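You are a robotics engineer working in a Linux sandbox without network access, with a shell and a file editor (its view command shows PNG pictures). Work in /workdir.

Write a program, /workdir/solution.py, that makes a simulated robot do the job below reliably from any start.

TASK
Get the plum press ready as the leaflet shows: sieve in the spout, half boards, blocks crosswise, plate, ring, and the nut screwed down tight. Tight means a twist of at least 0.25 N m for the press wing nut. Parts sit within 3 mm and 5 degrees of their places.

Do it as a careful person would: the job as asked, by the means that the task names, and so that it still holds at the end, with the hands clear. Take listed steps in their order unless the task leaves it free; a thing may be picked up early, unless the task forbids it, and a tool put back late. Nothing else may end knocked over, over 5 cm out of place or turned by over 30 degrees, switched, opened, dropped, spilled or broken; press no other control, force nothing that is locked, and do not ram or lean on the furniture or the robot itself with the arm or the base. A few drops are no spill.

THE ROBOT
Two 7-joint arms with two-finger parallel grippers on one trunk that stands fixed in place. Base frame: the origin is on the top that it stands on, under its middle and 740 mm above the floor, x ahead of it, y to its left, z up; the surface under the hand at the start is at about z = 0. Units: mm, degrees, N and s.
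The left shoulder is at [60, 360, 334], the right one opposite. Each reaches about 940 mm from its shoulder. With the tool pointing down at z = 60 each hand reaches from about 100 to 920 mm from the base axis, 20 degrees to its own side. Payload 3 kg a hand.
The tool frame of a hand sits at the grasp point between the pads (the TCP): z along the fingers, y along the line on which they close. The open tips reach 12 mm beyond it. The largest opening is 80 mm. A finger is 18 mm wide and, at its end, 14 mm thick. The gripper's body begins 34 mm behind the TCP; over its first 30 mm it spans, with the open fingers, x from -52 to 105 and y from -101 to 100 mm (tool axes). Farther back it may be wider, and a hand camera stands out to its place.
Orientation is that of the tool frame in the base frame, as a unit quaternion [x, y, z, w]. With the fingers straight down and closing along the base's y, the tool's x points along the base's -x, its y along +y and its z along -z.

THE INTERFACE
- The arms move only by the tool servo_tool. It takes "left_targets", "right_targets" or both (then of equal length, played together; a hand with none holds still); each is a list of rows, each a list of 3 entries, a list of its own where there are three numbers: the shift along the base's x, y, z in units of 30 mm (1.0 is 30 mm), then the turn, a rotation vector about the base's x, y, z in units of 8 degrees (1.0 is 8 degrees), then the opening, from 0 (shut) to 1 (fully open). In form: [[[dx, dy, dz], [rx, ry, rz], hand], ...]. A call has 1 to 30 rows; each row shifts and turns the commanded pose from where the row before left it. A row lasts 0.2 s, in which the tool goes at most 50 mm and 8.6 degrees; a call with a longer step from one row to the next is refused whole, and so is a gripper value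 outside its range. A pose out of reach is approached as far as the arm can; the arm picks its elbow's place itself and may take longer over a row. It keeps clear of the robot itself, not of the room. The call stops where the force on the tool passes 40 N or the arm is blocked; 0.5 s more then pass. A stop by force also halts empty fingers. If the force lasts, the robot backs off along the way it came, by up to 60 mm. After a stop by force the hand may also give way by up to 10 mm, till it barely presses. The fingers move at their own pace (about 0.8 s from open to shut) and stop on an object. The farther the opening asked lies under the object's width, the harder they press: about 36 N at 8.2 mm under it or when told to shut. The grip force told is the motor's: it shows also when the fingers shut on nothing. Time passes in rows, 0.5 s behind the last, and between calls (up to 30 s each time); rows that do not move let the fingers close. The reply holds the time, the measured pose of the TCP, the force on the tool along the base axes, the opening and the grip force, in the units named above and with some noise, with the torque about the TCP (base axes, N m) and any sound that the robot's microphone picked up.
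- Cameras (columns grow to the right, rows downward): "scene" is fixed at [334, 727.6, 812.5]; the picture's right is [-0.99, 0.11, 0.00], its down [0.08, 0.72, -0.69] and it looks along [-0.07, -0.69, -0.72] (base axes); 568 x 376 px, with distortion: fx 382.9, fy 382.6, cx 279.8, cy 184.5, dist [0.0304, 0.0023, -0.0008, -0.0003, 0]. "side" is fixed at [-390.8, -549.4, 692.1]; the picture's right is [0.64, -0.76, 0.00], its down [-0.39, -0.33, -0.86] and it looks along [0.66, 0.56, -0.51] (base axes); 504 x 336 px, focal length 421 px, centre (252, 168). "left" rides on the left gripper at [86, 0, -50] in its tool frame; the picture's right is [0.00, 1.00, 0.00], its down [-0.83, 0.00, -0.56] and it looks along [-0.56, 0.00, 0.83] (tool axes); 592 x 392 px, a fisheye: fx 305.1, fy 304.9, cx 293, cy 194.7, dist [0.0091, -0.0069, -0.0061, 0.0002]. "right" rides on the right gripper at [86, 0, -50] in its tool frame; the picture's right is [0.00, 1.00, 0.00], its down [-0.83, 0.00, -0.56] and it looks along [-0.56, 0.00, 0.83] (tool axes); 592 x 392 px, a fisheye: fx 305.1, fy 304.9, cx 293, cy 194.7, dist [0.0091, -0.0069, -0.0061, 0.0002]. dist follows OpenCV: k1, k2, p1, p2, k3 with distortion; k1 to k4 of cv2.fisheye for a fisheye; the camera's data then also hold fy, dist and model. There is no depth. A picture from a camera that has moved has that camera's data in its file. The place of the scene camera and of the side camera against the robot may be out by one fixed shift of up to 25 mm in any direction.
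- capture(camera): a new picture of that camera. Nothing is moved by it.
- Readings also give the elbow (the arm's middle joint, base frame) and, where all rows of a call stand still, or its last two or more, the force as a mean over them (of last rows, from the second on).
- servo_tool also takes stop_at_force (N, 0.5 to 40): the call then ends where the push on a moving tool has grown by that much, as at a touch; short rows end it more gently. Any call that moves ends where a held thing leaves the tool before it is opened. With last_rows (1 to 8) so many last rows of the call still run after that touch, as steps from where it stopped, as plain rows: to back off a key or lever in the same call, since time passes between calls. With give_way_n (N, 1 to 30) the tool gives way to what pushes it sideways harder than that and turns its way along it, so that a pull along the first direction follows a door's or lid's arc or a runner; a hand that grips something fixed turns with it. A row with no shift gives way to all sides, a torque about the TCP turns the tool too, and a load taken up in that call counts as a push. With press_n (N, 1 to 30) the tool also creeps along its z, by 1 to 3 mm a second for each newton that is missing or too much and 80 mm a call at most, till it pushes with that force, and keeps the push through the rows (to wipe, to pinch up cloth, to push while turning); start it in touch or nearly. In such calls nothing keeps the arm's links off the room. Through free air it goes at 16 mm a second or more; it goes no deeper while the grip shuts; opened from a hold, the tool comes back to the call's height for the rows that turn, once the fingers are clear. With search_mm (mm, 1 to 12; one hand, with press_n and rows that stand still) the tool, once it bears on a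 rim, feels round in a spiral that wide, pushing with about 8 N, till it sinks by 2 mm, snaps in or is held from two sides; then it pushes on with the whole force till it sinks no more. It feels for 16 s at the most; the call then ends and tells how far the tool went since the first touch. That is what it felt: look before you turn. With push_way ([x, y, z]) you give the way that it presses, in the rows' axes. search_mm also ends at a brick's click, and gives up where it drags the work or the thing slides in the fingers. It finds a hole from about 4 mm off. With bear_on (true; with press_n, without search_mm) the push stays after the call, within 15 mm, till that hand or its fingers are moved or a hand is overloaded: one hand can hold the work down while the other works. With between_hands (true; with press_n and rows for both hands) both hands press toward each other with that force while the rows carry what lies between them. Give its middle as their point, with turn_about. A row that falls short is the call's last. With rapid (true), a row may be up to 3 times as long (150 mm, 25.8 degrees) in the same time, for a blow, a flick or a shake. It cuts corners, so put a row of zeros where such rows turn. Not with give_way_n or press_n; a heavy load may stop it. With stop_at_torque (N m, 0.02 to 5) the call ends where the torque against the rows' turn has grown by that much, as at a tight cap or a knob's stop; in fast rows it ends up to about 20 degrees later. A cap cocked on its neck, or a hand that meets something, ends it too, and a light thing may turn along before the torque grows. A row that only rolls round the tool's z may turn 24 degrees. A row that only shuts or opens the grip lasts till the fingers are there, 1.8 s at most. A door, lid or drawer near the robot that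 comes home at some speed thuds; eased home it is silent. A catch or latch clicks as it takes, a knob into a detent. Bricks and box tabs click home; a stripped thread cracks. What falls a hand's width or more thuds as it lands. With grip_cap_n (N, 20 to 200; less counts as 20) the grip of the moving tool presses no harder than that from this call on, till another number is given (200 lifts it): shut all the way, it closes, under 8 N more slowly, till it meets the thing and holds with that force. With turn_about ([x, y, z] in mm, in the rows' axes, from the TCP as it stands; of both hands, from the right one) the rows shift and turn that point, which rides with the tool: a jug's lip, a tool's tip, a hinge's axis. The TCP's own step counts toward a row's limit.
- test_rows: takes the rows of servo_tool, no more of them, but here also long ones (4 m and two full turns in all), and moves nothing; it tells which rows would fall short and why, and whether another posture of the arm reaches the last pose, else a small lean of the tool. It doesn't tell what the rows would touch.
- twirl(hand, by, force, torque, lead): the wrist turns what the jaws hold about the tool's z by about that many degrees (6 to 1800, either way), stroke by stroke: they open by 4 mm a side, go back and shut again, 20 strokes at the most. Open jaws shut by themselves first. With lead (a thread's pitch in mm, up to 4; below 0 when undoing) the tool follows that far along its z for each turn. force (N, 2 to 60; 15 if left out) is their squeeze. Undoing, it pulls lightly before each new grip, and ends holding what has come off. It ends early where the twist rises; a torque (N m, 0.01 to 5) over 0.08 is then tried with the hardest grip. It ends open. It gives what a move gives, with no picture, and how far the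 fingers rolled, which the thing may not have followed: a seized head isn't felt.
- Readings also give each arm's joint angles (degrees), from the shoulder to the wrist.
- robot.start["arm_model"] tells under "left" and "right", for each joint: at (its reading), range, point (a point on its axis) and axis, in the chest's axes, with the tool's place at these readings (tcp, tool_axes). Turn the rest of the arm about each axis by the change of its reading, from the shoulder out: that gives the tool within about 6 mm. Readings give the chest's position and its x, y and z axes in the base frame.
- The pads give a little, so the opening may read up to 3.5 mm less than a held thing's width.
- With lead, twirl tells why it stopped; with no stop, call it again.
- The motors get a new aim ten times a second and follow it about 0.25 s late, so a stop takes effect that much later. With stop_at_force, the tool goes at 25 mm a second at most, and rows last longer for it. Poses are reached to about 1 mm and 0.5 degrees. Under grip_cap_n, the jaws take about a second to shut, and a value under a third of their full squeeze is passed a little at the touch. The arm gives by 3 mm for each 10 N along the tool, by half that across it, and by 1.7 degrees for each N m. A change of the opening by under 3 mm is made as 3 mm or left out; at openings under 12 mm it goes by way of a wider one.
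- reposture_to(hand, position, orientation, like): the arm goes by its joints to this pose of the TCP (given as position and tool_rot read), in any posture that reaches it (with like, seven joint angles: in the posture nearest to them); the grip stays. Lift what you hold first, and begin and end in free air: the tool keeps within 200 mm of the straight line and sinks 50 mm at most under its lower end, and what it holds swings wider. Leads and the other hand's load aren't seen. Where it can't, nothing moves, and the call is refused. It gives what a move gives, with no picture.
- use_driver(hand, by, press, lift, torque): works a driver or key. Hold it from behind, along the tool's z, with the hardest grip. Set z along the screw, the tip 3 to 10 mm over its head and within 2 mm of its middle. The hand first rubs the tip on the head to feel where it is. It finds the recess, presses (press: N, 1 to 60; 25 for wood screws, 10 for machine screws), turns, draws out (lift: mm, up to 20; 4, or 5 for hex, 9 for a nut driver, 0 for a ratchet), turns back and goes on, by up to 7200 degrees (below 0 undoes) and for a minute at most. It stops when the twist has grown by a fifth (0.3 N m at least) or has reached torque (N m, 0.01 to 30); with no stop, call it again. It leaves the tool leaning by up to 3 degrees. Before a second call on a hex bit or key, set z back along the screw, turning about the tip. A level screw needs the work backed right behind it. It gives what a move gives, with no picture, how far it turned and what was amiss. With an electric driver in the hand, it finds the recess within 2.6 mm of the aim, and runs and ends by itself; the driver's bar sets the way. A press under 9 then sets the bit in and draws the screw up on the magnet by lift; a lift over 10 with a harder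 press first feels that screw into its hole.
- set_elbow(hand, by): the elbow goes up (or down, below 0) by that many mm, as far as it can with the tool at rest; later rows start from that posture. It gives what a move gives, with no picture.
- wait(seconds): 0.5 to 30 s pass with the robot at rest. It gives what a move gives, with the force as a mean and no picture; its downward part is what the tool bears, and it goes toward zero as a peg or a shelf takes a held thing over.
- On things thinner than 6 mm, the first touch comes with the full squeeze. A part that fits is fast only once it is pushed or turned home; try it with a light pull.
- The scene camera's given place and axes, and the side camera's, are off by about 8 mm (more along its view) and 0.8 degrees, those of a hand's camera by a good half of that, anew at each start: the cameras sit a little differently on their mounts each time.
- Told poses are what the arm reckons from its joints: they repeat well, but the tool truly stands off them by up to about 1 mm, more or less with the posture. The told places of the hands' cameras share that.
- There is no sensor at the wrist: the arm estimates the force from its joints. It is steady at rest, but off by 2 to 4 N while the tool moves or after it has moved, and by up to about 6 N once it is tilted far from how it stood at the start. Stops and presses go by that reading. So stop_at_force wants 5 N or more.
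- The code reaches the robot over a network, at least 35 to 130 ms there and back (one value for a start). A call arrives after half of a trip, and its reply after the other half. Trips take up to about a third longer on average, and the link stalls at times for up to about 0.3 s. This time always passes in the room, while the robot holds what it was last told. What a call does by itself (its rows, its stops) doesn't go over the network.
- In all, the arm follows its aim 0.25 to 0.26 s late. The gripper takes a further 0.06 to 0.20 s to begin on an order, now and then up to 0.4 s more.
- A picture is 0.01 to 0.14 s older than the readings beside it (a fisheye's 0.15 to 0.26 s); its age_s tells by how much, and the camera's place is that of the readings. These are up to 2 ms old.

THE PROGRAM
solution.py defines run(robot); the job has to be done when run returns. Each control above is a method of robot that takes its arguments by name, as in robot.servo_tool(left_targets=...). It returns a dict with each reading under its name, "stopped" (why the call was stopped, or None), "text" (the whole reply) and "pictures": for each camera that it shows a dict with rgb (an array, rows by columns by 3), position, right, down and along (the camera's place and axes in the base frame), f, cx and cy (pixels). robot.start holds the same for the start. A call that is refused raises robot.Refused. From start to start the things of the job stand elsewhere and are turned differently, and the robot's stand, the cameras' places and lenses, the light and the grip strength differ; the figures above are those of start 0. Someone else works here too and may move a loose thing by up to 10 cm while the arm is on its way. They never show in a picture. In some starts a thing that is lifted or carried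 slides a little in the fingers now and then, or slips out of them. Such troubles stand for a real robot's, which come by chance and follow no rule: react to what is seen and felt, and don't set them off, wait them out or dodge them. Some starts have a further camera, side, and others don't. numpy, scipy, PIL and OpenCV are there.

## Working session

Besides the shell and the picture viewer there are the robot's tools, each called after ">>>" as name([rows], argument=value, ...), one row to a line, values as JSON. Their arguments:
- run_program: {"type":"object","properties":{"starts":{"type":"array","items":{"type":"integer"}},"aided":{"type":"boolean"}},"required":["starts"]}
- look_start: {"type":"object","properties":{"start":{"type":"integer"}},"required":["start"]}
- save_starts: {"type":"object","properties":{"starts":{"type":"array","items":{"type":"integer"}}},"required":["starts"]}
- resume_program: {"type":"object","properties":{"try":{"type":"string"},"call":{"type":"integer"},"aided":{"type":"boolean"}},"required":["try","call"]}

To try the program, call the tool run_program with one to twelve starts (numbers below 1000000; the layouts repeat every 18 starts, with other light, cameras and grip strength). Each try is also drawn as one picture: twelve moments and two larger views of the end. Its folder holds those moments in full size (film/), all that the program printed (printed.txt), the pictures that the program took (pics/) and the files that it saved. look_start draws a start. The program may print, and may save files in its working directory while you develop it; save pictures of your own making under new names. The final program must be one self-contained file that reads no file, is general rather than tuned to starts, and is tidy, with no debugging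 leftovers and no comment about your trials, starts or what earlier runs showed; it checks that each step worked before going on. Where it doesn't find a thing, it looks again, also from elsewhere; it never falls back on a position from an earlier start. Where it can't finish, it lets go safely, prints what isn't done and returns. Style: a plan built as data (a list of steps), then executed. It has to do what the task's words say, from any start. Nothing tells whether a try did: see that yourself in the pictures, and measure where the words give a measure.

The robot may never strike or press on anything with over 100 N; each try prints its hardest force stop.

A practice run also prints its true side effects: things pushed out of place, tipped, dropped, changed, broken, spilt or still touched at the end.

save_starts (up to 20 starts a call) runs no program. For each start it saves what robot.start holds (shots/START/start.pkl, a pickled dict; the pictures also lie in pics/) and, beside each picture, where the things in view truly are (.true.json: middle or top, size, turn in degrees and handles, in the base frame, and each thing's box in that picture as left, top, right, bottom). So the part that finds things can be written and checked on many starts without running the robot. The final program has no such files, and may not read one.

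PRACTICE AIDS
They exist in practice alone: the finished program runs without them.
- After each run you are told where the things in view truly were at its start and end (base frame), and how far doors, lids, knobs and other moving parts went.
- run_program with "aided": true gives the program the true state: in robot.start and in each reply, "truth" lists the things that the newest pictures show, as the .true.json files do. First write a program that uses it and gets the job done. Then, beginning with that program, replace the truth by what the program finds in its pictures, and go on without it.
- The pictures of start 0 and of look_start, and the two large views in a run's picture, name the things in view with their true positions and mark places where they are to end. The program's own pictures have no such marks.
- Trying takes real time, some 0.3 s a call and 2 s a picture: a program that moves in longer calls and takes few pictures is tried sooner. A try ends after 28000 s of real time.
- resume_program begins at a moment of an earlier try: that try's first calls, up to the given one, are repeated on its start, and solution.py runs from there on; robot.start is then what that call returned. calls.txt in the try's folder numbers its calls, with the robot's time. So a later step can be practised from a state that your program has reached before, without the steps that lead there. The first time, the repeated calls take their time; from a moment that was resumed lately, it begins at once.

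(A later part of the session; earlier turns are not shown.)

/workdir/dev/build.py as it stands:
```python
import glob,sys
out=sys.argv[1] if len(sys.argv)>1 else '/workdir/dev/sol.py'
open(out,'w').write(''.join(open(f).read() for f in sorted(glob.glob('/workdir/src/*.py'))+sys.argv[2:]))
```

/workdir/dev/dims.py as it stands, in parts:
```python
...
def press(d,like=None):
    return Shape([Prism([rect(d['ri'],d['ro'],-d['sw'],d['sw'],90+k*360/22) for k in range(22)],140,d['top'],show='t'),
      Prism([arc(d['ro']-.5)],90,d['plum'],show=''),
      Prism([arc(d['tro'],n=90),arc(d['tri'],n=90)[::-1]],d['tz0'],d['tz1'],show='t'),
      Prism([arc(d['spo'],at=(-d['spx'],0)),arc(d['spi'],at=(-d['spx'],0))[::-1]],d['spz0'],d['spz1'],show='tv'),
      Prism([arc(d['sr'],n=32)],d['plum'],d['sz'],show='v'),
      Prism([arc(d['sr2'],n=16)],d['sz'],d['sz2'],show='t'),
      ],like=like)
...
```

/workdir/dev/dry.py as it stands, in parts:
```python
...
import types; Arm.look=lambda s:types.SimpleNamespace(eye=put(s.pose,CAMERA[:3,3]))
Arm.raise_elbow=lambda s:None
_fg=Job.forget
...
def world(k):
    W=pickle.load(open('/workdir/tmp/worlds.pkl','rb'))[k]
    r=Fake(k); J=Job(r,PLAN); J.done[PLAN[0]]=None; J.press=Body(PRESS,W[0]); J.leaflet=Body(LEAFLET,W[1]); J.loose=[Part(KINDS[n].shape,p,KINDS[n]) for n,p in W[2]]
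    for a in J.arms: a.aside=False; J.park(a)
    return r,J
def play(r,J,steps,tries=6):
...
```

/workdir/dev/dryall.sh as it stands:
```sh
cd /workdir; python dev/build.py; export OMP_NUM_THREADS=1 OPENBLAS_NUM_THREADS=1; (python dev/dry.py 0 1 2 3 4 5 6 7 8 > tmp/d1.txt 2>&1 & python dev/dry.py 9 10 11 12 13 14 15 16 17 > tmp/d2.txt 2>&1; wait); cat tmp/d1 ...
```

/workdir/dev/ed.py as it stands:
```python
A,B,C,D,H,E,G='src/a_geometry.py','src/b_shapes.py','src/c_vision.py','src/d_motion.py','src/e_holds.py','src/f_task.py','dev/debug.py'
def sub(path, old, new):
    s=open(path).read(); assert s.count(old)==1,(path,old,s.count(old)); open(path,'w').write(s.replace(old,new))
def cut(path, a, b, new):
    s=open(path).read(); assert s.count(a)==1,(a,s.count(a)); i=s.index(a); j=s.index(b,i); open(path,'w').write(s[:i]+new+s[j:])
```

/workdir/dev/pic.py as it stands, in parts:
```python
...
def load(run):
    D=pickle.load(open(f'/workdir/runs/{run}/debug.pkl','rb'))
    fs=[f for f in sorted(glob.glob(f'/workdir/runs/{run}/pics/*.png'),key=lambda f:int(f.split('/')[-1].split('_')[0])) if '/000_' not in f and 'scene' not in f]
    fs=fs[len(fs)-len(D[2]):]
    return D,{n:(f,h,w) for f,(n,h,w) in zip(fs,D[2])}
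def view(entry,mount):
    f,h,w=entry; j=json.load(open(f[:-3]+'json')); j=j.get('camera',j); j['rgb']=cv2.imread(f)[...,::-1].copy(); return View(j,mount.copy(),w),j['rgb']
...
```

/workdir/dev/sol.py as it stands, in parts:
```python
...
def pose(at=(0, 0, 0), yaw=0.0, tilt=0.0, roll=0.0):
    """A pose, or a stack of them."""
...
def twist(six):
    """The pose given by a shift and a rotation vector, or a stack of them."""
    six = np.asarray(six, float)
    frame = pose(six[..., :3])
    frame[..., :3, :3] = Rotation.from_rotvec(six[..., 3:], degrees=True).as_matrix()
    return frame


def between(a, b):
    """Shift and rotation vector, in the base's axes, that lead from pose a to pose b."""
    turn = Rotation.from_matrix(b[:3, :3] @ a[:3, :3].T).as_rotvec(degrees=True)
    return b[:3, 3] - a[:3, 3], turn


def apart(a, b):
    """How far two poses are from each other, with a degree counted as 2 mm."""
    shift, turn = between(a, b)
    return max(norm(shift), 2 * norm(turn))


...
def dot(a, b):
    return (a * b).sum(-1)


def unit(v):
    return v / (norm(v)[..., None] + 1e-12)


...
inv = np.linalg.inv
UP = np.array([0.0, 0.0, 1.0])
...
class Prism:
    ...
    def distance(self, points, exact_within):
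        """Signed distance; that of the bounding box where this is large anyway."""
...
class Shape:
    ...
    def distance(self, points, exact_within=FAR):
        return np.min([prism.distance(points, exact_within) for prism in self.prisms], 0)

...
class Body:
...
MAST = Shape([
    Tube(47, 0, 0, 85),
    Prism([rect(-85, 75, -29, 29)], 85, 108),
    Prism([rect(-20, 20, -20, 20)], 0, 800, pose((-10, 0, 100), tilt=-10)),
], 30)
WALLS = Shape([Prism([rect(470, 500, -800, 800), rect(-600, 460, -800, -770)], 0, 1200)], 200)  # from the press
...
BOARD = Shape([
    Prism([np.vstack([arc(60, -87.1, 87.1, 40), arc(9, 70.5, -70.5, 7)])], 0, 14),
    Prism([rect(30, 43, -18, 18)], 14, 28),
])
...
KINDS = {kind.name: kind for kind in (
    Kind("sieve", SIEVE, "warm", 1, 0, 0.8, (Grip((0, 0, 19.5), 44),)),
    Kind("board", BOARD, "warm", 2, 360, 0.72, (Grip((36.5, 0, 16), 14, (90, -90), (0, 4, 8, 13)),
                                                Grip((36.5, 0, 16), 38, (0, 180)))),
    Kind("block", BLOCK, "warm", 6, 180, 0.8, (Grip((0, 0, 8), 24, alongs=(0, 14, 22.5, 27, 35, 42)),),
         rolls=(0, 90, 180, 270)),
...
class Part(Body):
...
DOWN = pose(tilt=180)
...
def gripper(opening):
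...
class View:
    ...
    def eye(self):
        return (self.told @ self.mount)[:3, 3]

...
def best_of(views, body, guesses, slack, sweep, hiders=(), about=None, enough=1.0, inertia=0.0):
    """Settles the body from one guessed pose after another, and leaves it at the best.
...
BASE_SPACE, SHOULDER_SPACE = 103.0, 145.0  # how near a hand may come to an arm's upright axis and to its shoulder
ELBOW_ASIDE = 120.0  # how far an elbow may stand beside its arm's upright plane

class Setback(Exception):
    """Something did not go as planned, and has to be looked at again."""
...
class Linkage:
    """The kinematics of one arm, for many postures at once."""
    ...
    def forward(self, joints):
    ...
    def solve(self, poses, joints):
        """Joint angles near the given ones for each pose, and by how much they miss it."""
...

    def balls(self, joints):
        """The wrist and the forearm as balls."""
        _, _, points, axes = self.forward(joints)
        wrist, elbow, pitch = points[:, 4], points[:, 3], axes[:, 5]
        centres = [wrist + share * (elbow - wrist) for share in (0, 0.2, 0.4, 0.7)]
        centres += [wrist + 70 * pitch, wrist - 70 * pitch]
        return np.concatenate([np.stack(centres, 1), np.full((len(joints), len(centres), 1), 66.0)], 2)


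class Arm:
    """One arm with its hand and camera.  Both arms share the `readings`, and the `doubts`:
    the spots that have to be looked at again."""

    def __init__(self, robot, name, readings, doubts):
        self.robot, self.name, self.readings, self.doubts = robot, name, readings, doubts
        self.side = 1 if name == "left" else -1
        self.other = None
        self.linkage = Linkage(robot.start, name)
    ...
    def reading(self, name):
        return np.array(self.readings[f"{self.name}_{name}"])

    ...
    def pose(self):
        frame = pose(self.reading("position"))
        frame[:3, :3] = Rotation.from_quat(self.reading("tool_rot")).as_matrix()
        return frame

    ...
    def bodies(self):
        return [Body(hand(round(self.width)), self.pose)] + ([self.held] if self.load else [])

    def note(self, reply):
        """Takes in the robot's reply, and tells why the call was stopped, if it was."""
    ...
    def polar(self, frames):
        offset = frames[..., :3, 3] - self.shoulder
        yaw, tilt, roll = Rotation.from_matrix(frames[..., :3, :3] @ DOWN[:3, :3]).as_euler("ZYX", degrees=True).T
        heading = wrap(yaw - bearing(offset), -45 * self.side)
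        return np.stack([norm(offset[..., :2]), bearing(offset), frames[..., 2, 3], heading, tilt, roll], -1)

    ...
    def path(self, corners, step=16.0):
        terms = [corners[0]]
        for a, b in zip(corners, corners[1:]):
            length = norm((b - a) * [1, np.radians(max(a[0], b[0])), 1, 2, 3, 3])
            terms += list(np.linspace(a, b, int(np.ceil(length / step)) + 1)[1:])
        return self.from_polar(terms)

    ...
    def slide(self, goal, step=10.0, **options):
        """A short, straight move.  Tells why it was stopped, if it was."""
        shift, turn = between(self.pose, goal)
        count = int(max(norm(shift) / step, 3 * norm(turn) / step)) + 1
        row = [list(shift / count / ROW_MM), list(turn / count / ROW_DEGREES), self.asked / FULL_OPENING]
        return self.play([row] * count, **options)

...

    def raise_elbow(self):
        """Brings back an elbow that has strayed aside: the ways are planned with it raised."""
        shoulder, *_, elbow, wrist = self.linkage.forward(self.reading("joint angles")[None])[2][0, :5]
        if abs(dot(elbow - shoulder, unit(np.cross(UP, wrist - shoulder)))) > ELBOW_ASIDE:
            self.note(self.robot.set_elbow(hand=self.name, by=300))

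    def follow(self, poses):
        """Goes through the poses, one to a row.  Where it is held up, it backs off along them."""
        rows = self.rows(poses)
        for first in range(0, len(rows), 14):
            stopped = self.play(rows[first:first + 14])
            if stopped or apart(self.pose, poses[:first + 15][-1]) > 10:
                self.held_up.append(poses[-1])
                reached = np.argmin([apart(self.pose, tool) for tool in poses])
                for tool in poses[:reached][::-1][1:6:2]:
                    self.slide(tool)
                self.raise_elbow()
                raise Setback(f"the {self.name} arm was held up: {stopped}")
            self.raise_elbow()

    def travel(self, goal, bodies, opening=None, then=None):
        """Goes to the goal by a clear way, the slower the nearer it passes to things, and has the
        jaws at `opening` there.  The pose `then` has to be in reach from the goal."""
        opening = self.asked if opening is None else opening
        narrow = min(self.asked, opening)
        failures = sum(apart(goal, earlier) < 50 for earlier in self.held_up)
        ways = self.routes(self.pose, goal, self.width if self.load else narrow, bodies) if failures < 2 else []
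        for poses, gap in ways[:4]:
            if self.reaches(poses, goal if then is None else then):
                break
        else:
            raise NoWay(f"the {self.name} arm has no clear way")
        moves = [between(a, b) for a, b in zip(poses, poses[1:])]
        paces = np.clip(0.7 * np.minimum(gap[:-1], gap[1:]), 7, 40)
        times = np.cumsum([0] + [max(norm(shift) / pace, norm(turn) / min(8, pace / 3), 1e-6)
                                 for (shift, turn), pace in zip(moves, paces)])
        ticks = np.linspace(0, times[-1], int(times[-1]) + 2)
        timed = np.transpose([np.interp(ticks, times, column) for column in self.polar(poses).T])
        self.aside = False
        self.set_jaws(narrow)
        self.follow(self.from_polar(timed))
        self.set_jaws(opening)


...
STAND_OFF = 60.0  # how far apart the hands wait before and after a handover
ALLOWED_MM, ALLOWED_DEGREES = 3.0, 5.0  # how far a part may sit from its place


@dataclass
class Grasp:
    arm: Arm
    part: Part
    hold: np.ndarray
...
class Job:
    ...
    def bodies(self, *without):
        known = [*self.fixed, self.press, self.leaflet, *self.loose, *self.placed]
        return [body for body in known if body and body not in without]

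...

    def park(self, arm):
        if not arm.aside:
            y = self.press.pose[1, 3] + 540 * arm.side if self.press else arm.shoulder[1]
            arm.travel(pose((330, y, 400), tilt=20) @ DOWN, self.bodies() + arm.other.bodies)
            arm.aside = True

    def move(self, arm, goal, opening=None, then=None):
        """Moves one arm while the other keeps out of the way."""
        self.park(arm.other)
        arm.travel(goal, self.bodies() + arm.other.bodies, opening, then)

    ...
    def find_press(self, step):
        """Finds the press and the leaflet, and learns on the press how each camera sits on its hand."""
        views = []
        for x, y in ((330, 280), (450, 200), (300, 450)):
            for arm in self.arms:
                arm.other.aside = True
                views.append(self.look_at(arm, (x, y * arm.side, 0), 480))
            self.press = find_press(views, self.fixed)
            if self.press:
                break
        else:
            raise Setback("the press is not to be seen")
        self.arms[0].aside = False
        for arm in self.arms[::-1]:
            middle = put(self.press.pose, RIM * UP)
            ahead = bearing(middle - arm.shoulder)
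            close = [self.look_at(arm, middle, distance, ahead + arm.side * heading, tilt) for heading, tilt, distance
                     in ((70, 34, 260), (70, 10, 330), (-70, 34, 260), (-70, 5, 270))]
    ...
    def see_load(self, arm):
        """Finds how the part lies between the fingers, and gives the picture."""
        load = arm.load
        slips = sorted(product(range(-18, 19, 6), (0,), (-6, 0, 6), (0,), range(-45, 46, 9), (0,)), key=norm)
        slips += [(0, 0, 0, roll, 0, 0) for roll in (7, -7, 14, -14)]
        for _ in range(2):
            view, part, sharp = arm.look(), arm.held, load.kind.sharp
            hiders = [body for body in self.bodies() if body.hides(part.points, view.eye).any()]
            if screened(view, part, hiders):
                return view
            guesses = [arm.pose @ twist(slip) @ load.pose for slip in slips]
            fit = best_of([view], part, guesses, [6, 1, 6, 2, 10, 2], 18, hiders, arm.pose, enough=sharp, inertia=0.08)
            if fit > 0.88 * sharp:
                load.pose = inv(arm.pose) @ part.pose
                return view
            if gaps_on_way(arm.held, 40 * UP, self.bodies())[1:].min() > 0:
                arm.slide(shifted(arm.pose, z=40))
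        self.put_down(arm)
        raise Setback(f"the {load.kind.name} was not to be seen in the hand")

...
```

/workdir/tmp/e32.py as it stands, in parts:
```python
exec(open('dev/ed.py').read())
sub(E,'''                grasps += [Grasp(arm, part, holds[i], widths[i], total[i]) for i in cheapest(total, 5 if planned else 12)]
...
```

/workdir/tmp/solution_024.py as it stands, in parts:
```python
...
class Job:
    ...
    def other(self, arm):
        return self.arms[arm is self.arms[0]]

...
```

>>> resume_program(try="031_start133", call=338)

```text
start 133: the program ran to its end; ended at 513 s after 4 calls; force stops 0; side effects: none; picture: runs/033_start133/film.png
truly, at the start (base frame, mm): half board middle [145.0, 31.0, 14.0], turned -58.0 degrees; half board middle [445.0, 11.0, 14.0], turned -98.0 degrees; notched block middle [187.0, 254.0, 11.0], turned 31.0 degrees; notched block middle [279.0, 337.0, 11.0], turned -15.0 degrees; notched block middle [221.0, 398.0, 11.0], turned -1.0 degrees; notched block middle [409.0, 285.0, 11.0], turned -18.0 degrees; notched block middle [384.0, 398.0, 11.0], turned 4.0 degrees; notched block middle [381.0, 483.0, 11.0], turned 19.0 degrees; pressure plate middle [143.0, -163.0, 11.0], turned -78.0 degrees; thrust ring middle [292.0, -139.0, 5.0], turned -108.0 degrees; juice sieve middle [442.0, -154.0, 15.0], turned -89.0 degrees; press wing nut middle [561.0, 98.0, 12.0], turned -94.0 degrees; press leaflet middle [650.0, 465.0, 133.0], turned -102.0 degrees
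truly, at the end (base frame, mm): half board middle [319.0, 150.0, 178.0], turned 90.0 degrees; half board middle [382.0, 149.0, 178.0], turned -90.0 degrees; notched block middle [187.0, 254.0, 11.0], turned 31.0 degrees; notched block middle [318.0, 150.0, 206.0], turned -90.0 degrees; notched block middle [383.0, 150.0, 206.0], turned -90.0 degrees; notched block middle [409.0, 285.0, 11.0], turned -18.0 degrees; notched block middle [351.0, 182.0, 189.0], turned 0.0 degrees; notched block middle [350.0, 118.0, 189.0], turned 0.0 degrees; pressure plate middle [143.0, -163.0, 11.0], turned -78.0 degrees; thrust ring middle [292.0, -139.0, 5.0], turned -108.0 degrees; juice sieve middle [233.0, 150.0, 99.0], turned 31.0 degrees; press wing nut middle [561.0, 98.0, 12.0], turned -94.0 degrees
[597.  64. 263.  26.  37.   0.] [ 84.8  38.1 -22.3  75.3  -2.4 103.1 -27. ] [ 114.1 -109.1  535. ] [331.  689.2 399.6]
14 [513.  46. 399.  21.  33.   1.] [ 77.1  14.9 -31.2  89.8  -3.8 108.3 -22.1] [ 134.9 -224.1  621.1] None
11 [273.  -6. 400.   6.  20.   0.] [ 43.3 -50.  -35.9 140.7 -19.3 102.4  21.9] [ -51.9 -532.2  588.2] None
quit
```

```bash
cd /workdir && grep -B14 "not to be seen in the hand" runs/032_start142/debug.txt | cut -c1-190; grep "ERROR" runs/032_start14*/debug.txt runs/032_start13*/debug.txt | awk '{print $5, $6}' | sort -k2 -n -r | head -8 | tr '\n' ';'; python - <<'E'
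import json,glob
L=[l.split() for l in open('/workdir/runs/031_start137/calls.txt')]
caps=[l for l in L if l[-1]=='capture']
fs=sorted([f for f in glob.glob('/workdir/runs/031_start137/pics/*.json') if '/000_' not in f],key=lambda f:int(f.split('/')[-1].split('_')[0]))
s=''
for c,f in list(zip(caps,fs[-len(caps):]))[-42:]:
    j=json.load(open(f)); j=j.get('camera',j); s+=f"{c[0]}:{f.split('/')[-1][:5]}{[round(x) for x in j['position']]} "
print(s)
E
```

```text
[140 223]   travel right [348.  -5.  76.  64. -30.  -0.] err [ 0.1  0.8 -0.  -0.  -0.1 -0.1] q [ 108.  -11. -116.  160.   80.   18. -146.]
[140 223]   REACH right [348.  -5.  31.  64. -30.  -0.] opening None
[142 224]    fit board  0.39 moved [-0.3  3.5 -2.4  3.1 -0.2 -1.5] at [ 430.4 -415.6   42.5] pic 142 best of 235
[145 230]    fit board  0.42 moved [-0.3  3.7 -2.5  3.2  0.1 -1.1] at [ 430.3 -415.1   83.1] pic 145 best of 235
[146 236]   PUT_DOWN
[149 238]   ELBOW right [ 88.  35. -85. 156.  62.  40. -52.] -> [ 88.  11. -91. 160.  29.  23. -30.] [ 0.  -0.5  0.2] t: 239.9
[149 240]   travel right [376.  -9. 114.   9.  -0.   0.] err [-0.4 -0.8 -0.6 -0.   0.   0.2] q [ 88.  11. -91. 160.  29.  23. -30.]
[149 240]   REACH right [376.  -9.  14.   9.  -0.   0.] opening None
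[150 240]   STOPPED servo_tool stopped in row 25 (right hand): the force on the tool changed by as much as was asked; the commanded pose now lies on the row's line, as far along as the tool 
[150 245]   slide right err [-0.  -0.4 33.7  0.   0.  -0.3] F [-1.5  0.6  1.5] w 12.5 stopped in row 25 (right hand): the force on the tool changed by as much as was asked; the commanded pos
[151 245]   STOPPED servo_tool stopped in row 3 (right hand): the force on the tool changed by as much as was asked; the commanded pose now lies on the row's line, as far along as the tool g
[151 246]   slide right err [ 0.1 -0.2 33.  -0.2 -0.1 -0.3] F [-1.2  1.7 -0.6] w 12.5 stopped in row 3 (right hand): the force on the tool changed by as much as was asked; the commanded pose
[152 248]   jaws 38.5 -> 38.4 F [-1.2  1.7  0.2]
[153 250]   FORGET board [ 410. -425.   39.] tilt 30
[153 250] SETBACK Setback('the board was not to be seen in the hand')
1.5 [;1.4 [-0.;1.4 [;1.3 [-0.2;1.3 [;1.3 [;1.3 [;1.3 [;394:437_r[346, -157, 417] 400:443_r[348, -158, 399] 406:449_r[275, -458, 148] 412:455_r[276, -459, 148] 417:461_r[306, -176, 398] 420:464_r[308, -175, 398] 426:470_r[308, -175, 402] 432:476_r[571, -254, 163] 438:482_r[570, -253, 162] 446:491_r[574, -295, 320] 450:495_r[573, -346, 320] 454:499_r[624, -296, 320] 458:503_r[573, -247, 320] 462:507_r[524, -295, 320] 467:512_r[553, -260, 162] 473:518_r[554, -258, 162] 481:527_r[577, -296, 320] 485:531_r[603, -340, 320] 489:535_r[619, -272, 319] 493:539_r[554, -253, 320] 497:543_r[534, -322, 320] 501:547_r[380, -133, 440] 505:551_r[423, -109, 440] 509:555_r[356, -90, 440] 513:559_r[337, -158, 440] 517:563_r[405, -177, 441] 523:570_r[626, -229, 161] 529:576_r[626, -229, 161] 537:584_r[631, -276, 320] 541:588_r[631, -325, 320] 545:592_r[681, -275, 320] 549:596_r[631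, -225, 320] 553:601_r[581, -275, 320] 558:606_r[620, -229, 161] 564:612_r[621, -227, 162] 571:619_r[314, 87, 313] 583:632_l[288, 196, 140] 592:641_l[348, -103, 400] 595:645_l[348, -100, 401] 601:651_l[348, -102, 425] 607:657_l[262, -149, 385] 676:729_l[279, -100, 375] 
```

```bash
cd /workdir && awk '/STEP near half board/{c++} c>=1' runs/032_start142/debug.txt | head -16 | cut -c1-190; python dev/pic.py 032_start142 tmp/o142.png 2 1.1 130 136 142 145; python - <<'E'
import cv2,numpy as np
ims=[cv2.resize(cv2.imread(f'/workdir/runs/031_start137/pics/{n}_right.png'),None,fx=.66,fy=.66,interpolation=cv2.INTER_AREA) for n in (476,482,512,518,570,576)]
cv2.imwrite('/workdir/tmp/o137.png',np.vstack([np.hstack(ims[0::2]),np.hstack(ims[1::2])]))
E
```

```text
[117 165] STEP near half board
[121 178]   travel left [325.  34. 400. -34.  20.   0.] err [-0.4 -0.5 -0.7  0.1  0.1  0.1] q [ -6. -32. -18. 136. -16.  94. -18.]
[123 180]   jaws 27.0 -> 26.9 F [1.8 1.3 0.7]
[127 192]   travel right [204.  89.  76. 150. -30.   0.] err [ 0.2  0.   0.  -0.  -0.2 -0.1] q [  96.   -4.  -14.  172.   16.   42. -171.]
[127 192]   REACH right [204.  89.  31. 150. -30.   0.] opening 27.0
[127 192]   GRASP 13.0 ('board [  67. -141.   14.] tilt 0', np.int64(14), np.float64(31.1))
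[129 193]    fit board  0.83 moved [-1.3  1.3 -0.7  0.   0.   0.4] at [  38.8 -123.2   -0.7] pic 129 
[131 196]   slide right err [ 0.2  0.4 -0.1 -0.2  0.2  0.1] F [1.1 0.5 1.1] w 26.9 None
[132 197]   jaws 0 -> 12.5 F [0.9 0.6 1.2]
[135 200]    fit board  0.79 moved [-0.7 -0.7 -0.2 -0.2  0.   1. ] at [  38.  -124.2   43.6] pic 135 
[140 222]   ELBOW right [  86.  -29. -101.  166.   43.    1. -120.] -> [ 108.  -11. -116.  160.   80.   18. -146.] [0.2 0.5 0.1] t: 223.2
[140 223]   travel right [348.  -5.  76.  64. -30.  -0.] err [ 0.1  0.8 -0.  -0.  -0.1 -0.1] q [ 108.  -11. -116.  160.   80.   18. -146.]
[140 223]   REACH right [348.  -5.  31.  64. -30.  -0.] opening None
[142 224]    fit board  0.39 moved [-0.3  3.5 -2.4  3.1 -0.2 -1.5] at [ 430.4 -415.6   42.5] pic 142 best of 235
[145 230]    fit board  0.42 moved [-0.3  3.7 -2.5  3.2  0.1 -1.1] at [ 430.3 -415.1   83.1] pic 145 best of 235
[146 236]   PUT_DOWN
```

View /workdir/tmp/o142.png

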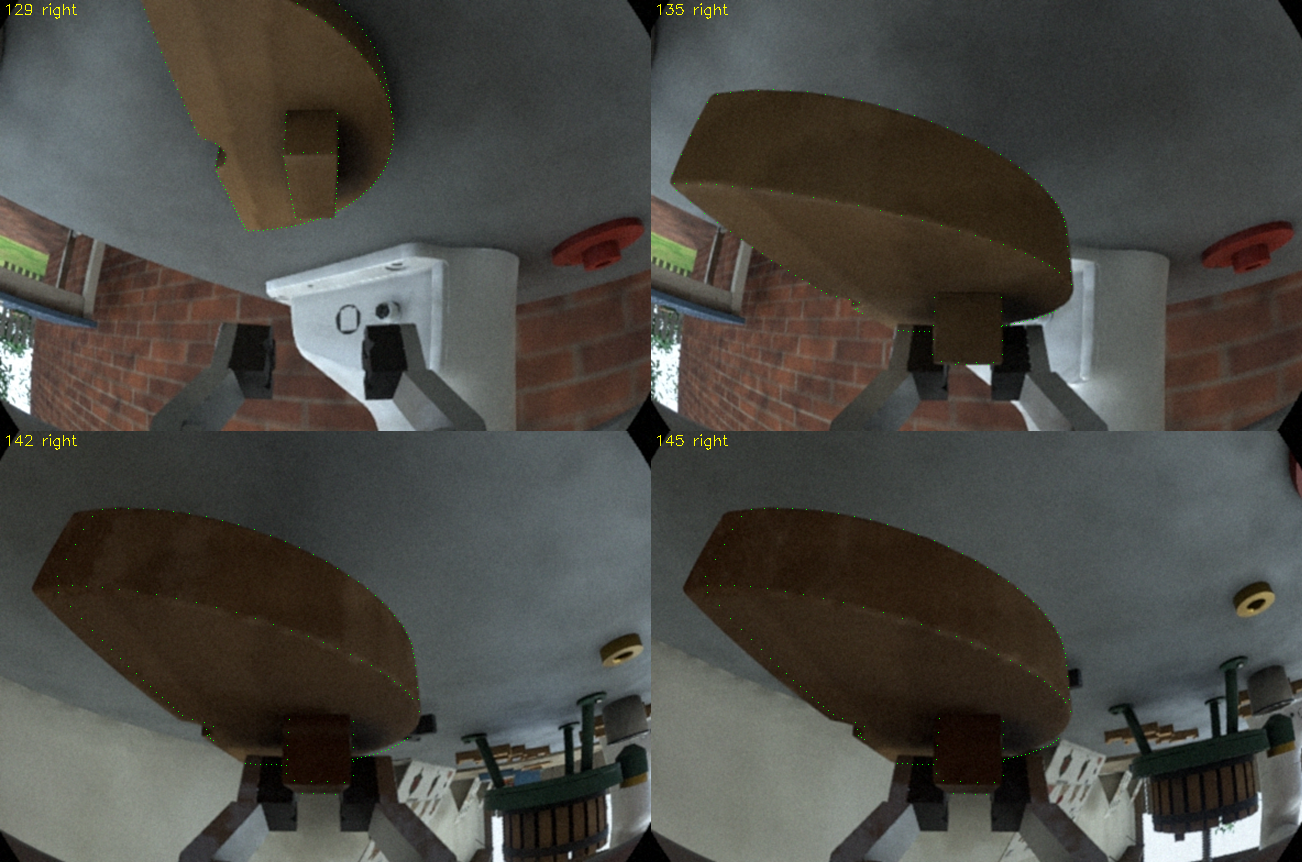

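View /workdir/tmp/o137.png

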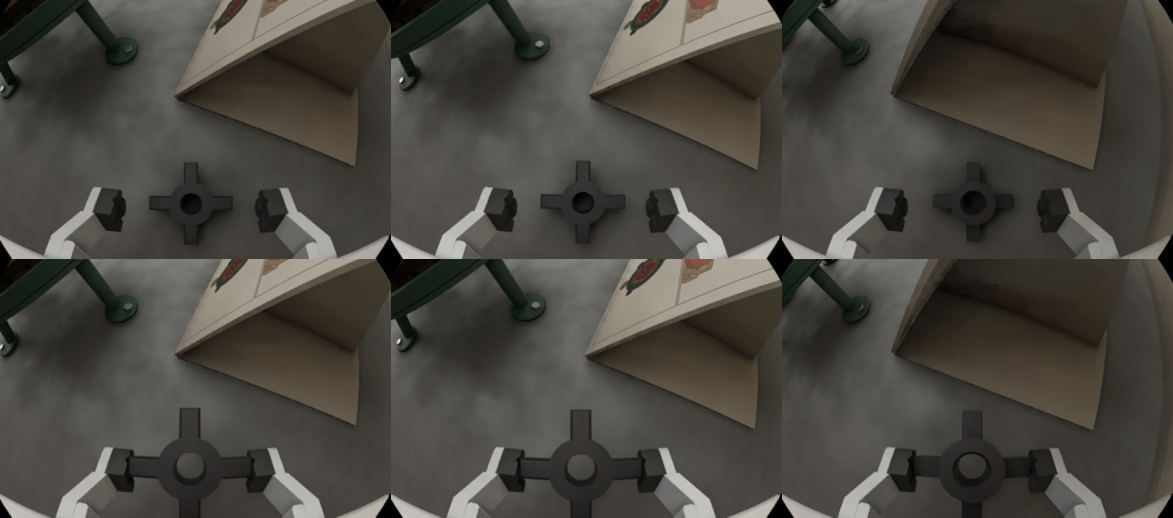

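```bash
cd /workdir && cat > tmp/f142.py <<'E'
import sys; sys.path.insert(0,'/workdir/dev')
from pic import *
np.set_printoptions(precision=1,suppress=True)
D,P=load('032_start142')
for n in (142,145):
    s=[s for s in D[0] if s[0]==n and s[1]=='board'][0]
    v,_=view(P[n],s[5]); T=v.gripper.pose; L=inv(T)@s[2]
    for name,slips in (('fine',sorted(product((0,3,-3),(0,),(0,3,-3),(0,),(0,4,-4),(0,),),key=norm)),('roll',[(0,0,0,a,b,c) for a,b,c in product((0,3,-3),(0,4,-4),(0,3,-3))])):
        b=Part(BOARD,s[2],KINDS['board'])
        f=best_of([v],b,[T@twist(x)@L for x in slips],[6,1,6,2,10,2],18,(),T,enough=.72,inertia=.08)
        print(n,name,round(f,2),np.r_[between(np.eye(4),inv(T)@b.pose@inv(L))])
E
python tmp/f142.py
```

```text
142 fine 0.75 [ 0.2  1.   0.7 -0.2 -1.8  0.7]
142 roll 0.75 [ 0.2  1.   0.7 -0.2 -1.8  0.7]
145 fine 0.72 [-0.   0.9  0.7 -0.1 -1.8  0.7]
145 roll 0.72 [ 0.2  1.3  0.1 -0.8 -2.3  0.1]
```

```bash
cd /workdir && cat > tmp/e33.py <<'E'
exec(open('dev/ed.py').read())
sub(E,'''        slips = sorted(product(range(-18, 19, 6), (0,), (-6, 0, 6), (0,), range(-45, 46, 9), (0,)), key=norm)
        slips += [(0, 0, 0, roll, 0, 0) for roll in (7, -7, 14, -14)]
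''','')
sub(E,'''for slip in slips]''','''for slip in SLIPS]''')
sub(H,'''ALLOWED_MM, ALLOWED_DEGREES = 3.0, 5.0  # how far a part may sit from its place
''','''ALLOWED_MM, ALLOWED_DEGREES = 3.0, 5.0  # how far a part may sit from its place
SLIPS = sorted({  # the ways in which a part may have slid between the pads, least first
    *product((-3, 0, 3), (0,), (-3, 0, 3), (0,), (-4, 0, 4), (0,)),
    *product(range(-18, 19, 6), (0,), (-6, 0, 6), (0,), range(-45, 46, 9), (0,)),
    *[(0, 0, 0, roll, 0, 0) for roll in (7, -7, 14, -14)],
}, key=norm)
''')
cut(D,'''    def balls(self, joints):''','''class Arm:''','''    def balls(self, joints):
        """The wrist, the forearm and the elbow as balls; the elbow's leaves it room to stray."""
        _, _, points, axes = self.forward(joints)
        wrist, elbow, pitch = points[:, 4], points[:, 3], axes[:, 5]
        centres = [wrist + 70 * pitch, wrist - 70 * pitch]
        centres += [wrist + share * (elbow - wrist) for share in (0, 0.2, 0.4, 0.7, 1)]
        radii = np.tile([66] * 6 + [150], (len(joints), 1))
        return np.dstack([np.stack(centres, 1), radii])


''')
cut(E,'''    def park(self, arm):''','''    def move(self''','''    def park(self, arm):
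        """Takes the arm out of the other's way, if there is a way to do so."""
        y = self.press.pose[1, 3] + 540 * arm.side if self.press else arm.shoulder[1]
        for z, x in product((400, 460), (440, 520, 360)):
            if not arm.aside:
                with suppress(NoWay):
                    arm.travel(pose((x, y, z), tilt=20) @ DOWN, self.bodies() + arm.other.bodies)
                    arm.aside = True

''')
sub(E,'''        for arm in self.arms:
            self.park(arm)

''','''        for arm in self.arms:
            self.park(arm)
        if not all(arm.aside for arm in self.arms):
            raise Setback("a hand is not yet clear")

''')
E
python tmp/e33.py && python dev/build.py && cat > tmp/elb.py <<'E'
import sys,re,glob,pickle; sys.path.insert(0,'/workdir/dev')
from sol import *
np.set_printoptions(precision=0,suppress=True)
S=pickle.load(open('/workdir/shots/0/start.pkl','rb')); K={h:Linkage(S,h) for h in ('left','right')}
rows=[]
for d in sorted(glob.glob('/workdir/runs/0[23]*_start*')):
    try: txt=open(d+'/debug.txt').read(); D=pickle.load(open(d+'/debug.pkl','rb')); py=D[1][0][2]['press'][1,3]
    except Exception: continue
    for m in re.finditer(r'(?:ELBOW (\w+) (\[.*?\]) ->|travel (\w+) (\[.*?\]) err .* q (\[.*?\]))',txt):
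        h=m[1] or m[3]; q=np.array((m[2] or m[5]).strip('[]').split(),float)
        t,_,p,ax=K[h].forward(q[None]); e=p[0,3]
        pole=Body(MAST,pose()).distance(e[None],400)[0]+400
        rows.append((e[1]-(py-780),pole,d[-12:],h,round(py),e,t[0],q))
for r in sorted(rows,key=lambda r:r[0])[:14]: print(*[round(x) for x in r[:2]],*r[2:])
print()
for r in sorted(rows,key=lambda r:r[1])[:8]: print(*[round(x) for x in r[:2]],*r[2:])
E
python tmp/elb.py
```

```text
91 593 /021_start22 right 50 [ -23. -640.  482.] [ 329. -492.  401.] [-119.   72.  130.  134.  -39.  121.   30.]
99 485 033_start133 right 150 [ -53. -532.  588.] [ 331. -391.  397.] [ 43. -50. -36. 141. -19. 102.  22.]
105 478 032_start140 right 150 [ -53. -525.  592.] [ 331. -391.  397.] [ 42. -49. -35. 141. -19. 102.  21.]
109 625 025_start113 right -1 [  56. -672.  432.] [ 224. -377.   66.] [-105.   67.   70.  156.  -53.   91.   52.]
110 624 025_start113 right -1 [  92. -671.  430.] [ 284. -368.   69.] [-99.  69.  77. 155. -62.  89.  49.]
111 473 s/020_start1 right 149 [ -59. -520.  593.] [ 328. -393.  400.] [ 40. -49. -34. 141. -18. 102.  20.]
118 617 025_start113 right -1 [ 118. -663.  443.] [ 485. -422.   63.] [-94.  66.  75. 142. -85.  62.  45.]
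120 464 /021_start19 right 150 [ -62. -511.  597.] [ 330. -389.  402.] [ 38. -48. -32. 141. -17. 101.  18.]
120 464 /021_start19 right 150 [ -62. -511.  597.] [ 330. -389.  402.] [ 38. -48. -32. 141. -17. 101.  19.]
120 614 025_start113 right -1 [ 107. -661.  454.] [ 225. -374.   66.] [-96.  63.  71. 156. -54.  92.  45.]
125 486 /021_start19 right 150 [ -60. -506.  601.] [ 330. -390.  400.] [ 37. -47. -32. 141. -16. 101.  18.]
127 607 025_start113 right -1 [  12. -654.  470.] [ 351. -411.  232.] [-115.   68.  103.  146.  -37.   95.   60.]
127 606 025_start113 right -1 [  60. -653.  478.] [ 375. -366.  235.] [-106.   66.  102.  144.  -35.   91.   65.]
128 606 025_start113 right -1 [  50. -653.  479.] [ 390. -431.  228.] [-108.   65.   99.  138.  -38.   96.   57.]

938 90 /021_start30 left -50 [-43. 108. 514.] [300. 101. 351.] [-52. -62.  64. 128.  48. 125.  -8.]
938 90 /021_start30 left -50 [-43. 108. 514.] [304. 101. 350.] [-52. -62.  64. 128.  48. 124.  -8.]
942 92 /021_start30 left -50 [-77. 112. 497.] [261.  63. 349.] [-46. -66.  63. 129.  53. 128.  -3.]
944 94 /021_start30 left -50 [-75. 114. 502.] [261.  67. 351.] [-46. -65.  63. 129.  52. 128.  -2.]
744 98 025_start114 left 151 [-37. 115. 527.] [ 71. -25.  71.] [-54. -44. 127. 126.  57.  95.  -1.]
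947 100 /021_start30 left -50 [-41. 117. 528.] [303. 102. 352.] [-51. -59.  64. 128.  47. 123.  -6.]
949 101 /021_start30 left -50 [-46. 119. 528.] [299.  98. 352.] [-50. -59.  64. 128.  47. 123.  -6.]
953 103 /021_start30 left -50 [-79. 123. 511.] [263.  61. 351.] [-44. -63.  63. 129.  52. 125.  -1.]
```

```bash
cd /workdir && cat > tmp/elb2.py <<'E'
import sys,re,glob,pickle,time,types; sys.path.insert(0,'/workdir/dev')
from sol import *
np.set_printoptions(precision=0,suppress=True)
S=pickle.load(open('/workdir/shots/0/start.pkl','rb'))
arm=Arm(types.SimpleNamespace(start=S),'right',dict(S),[])
def aside(q):
    sh,*_,e,w=arm.linkage.forward(q[None])[2][0,:5]; return dot(e-sh,unit(np.cross(UP,w-sh))),e
for goal in ((330,-390,400),(440,-390,400),(520,-390,400)):
    q=np.array([84.8,38.1,-22.3,75.3,-2.4,103.1,-27.])
    a=np.array([597,64,263,26,37,0.]); b=arm.polar(pose(goal,tilt=20)@DOWN)
    poses=arm.path([a,np.r_[a[:2],400,a[3:]],b],35); t0=time.time()
    for i,p in enumerate(poses):
        q=arm.linkage.solve(p[None],q[None])[0][0]
    print(len(poses),q,*aside(q),time.time()-t0)
E
python tmp/elb2.py
```

```text
28 [ 44. -50. -36. 141. -20. 103.  23.] -195.97767128877805 [ -51. -535.  587.] 0.14962291717529297
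27 [ 51. -28. -46. 125. -16.  96.  14.] -116.98352171595882 [  43. -476.  639.] 0.1392042636871338
26 [ 54.  -8. -54. 111.  -6.  94.   2.] -32.059252515635464 [ 116. -397.  654.] 0.13521718978881836
```

```bash
cd /workdir && cat > tmp/e34.py <<'E'
exec(open('dev/ed.py').read())
sub(D,'''ELBOW_ASIDE = 120.0''','''ELBOW_ASIDE = 110.0''')
sub(D,'''    def balls(self, joints):''','''    def elbow_aside(self, joints):
        shoulder, *_, elbow, wrist = self.forward(joints[None])[2][0, :5]
        return abs(dot(elbow - shoulder, unit(np.cross(UP, wrist - shoulder))))

    def stretch(self, poses, joints):
        """How many of the poses the hand goes through, a few at least, till the elbow has strayed aside."""
        for count, tool in enumerate(poses, 1):
            joints = self.solve(tool[None], joints[None])[0][0]
            if count > 3 and self.elbow_aside(joints) > ELBOW_ASIDE + 10:
                return count
        return len(poses)

    def balls(self, joints):''')
cut(D,'''    def raise_elbow(self):''','''    def travel(self''','''    def raise_elbow(self):
        """Brings back an elbow that has strayed aside: the ways are planned with it raised."""
        if self.linkage.elbow_aside(self.reading("joint angles")) > ELBOW_ASIDE:
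            self.note(self.robot.set_elbow(hand=self.name, by=300))

    def follow(self, poses):
        """Goes through the poses, one to a row.  Where it is held up, it backs off along them."""
        last = 0
        while last < len(poses) - 1:
            first = last
            last += self.linkage.stretch(poses[first + 1:first + 15], self.reading("joint angles"))
            stopped = self.play(self.rows(poses[first:last + 1]))
            if stopped or apart(self.pose, poses[last]) > 10:
                self.held_up.append(poses[-1])
                reached = np.argmin([apart(self.pose, tool) for tool in poses])
                for tool in poses[:reached][::-1][1:6:2]:
                    self.slide(tool)
                self.raise_elbow()
                raise Setback(f"the {self.name} arm was held up: {stopped}")
            self.raise_elbow()

''')
E
python tmp/e34.py && python - <<'E'
s=open('/workdir/dev/dry.py').read()
s=s.replace("    for a in J.arms: a.aside=False; J.park(a)","    J.fixed.append(Body(WALLS,pose(J.press.pose[:3,3])))\n    for a in J.arms: a.aside=False; J.park(a)")
s=s.replace("Arm.raise_elbow=lambda s:None","Arm.raise_elbow=lambda s:None; Linkage.stretch=lambda s,p,j:len(p)")
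open('/workdir/dev/dry.py','w').write(s)
E
bash dev/dryall.sh | cut -c1-160
```

```text
Still running in the background as job /tmp/bash_jobs.1000/7ef65e2f731e (pid 9777).
```

```bash
cat /tmp/bash_jobs.1000/7ef65e2f731e/stdout /tmp/bash_jobs.1000/7ef65e2f731e/stderr | cut -c1-170
```

```text
0 OK 397 66 44r 14l 38r 24l 24l 24l 24l 24r 24l !!REGRASP 24l 36r 34r 58r
1 OK 400 147 44r 38r 38r !!REGRASP 14r 24l 24l 24l 24l 24l DRAGr 24r !!REGRASP 24r 36r 34r 58l
2 OK 386 153 44r 38r 38r 24l 24l 24l 24l 24r !!REGRASP 24r DRAGl 24l 36r 34r 58r
3 OK 368 42 44r 38r 14l !!REGRASP 38l 24l 24l 24l 24l 24l 24r 36r 34r 58r
4 OK 380 71 44r 38r 14r !!REGRASP 38r 24l 24l 24l 24l 24l 24l !!REGRASP 24l 36r 34r 58r
5 OK 369 42 44r 14l 14l !!REGRASP 38l 24l 24l 24l 24l 24l 24r 36r 34r 58r
6 OK 366 169 44r 14l 14r 24l 24l 24l 24l DRAGl 24l DRAGl 24l 36r 34r 58r
7 OK 386 250 44r 38r 14r 24l 24l 24l 24r !!REGRASP 24r DRAGl 24l DRAGl 24l 36r 34r 58r
8 OK 340 31 44r 38r 38r 24l 24l 24l 24l 24l 24r 36r 34r 58r
9 OK 360 63 44r 14r 14r !!REGRASP 14r 24l 24l 24l 24l 24l 24r 36r 34r 58r
10 OK 355 35 44r 14l 38r 24l 24l 24l 24l 24l 24r 36r 34r 58r
11 OK 341 89 44r 38r DRAGr 14r 24l 24l 24l 24l 24l 24l 36r 34r 58r
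12 OK 348 34 44r 38r 38r 24l 24l 24l 24l 24r 24r 36r 34r 58r
13 OK 367 110 44r 14r 14r 24l 24l 24l 24l 24l DRAGr 24l 36r 34r 58r
14 OK 412 217 44r 38r 38r 24l 24l 24l 24l 24r !!REGRASP 24r !!block can't be got at DRAGr 24l 36r 34r 58l
15 OK 390 101 44r 38r 14l !!REGRASP 14r 24l 24l 24l 24l 24r DRAGl 24l 36r 34r 58r
16 OK 410 120 44r 14l 38l !!REGRASP 38l 24l 24l 24l 24l 24l !!REGRASP 24l 24l 36r 34r 58r
17 OK 352 97 44r 38r 14r 24l 24l 24l 24l 24l DRAGr 24l 36r 34r 58r
```

```bash
cd /workdir && python dev/build.py solution.py dev/debug.py
```

```text
(no output)
```

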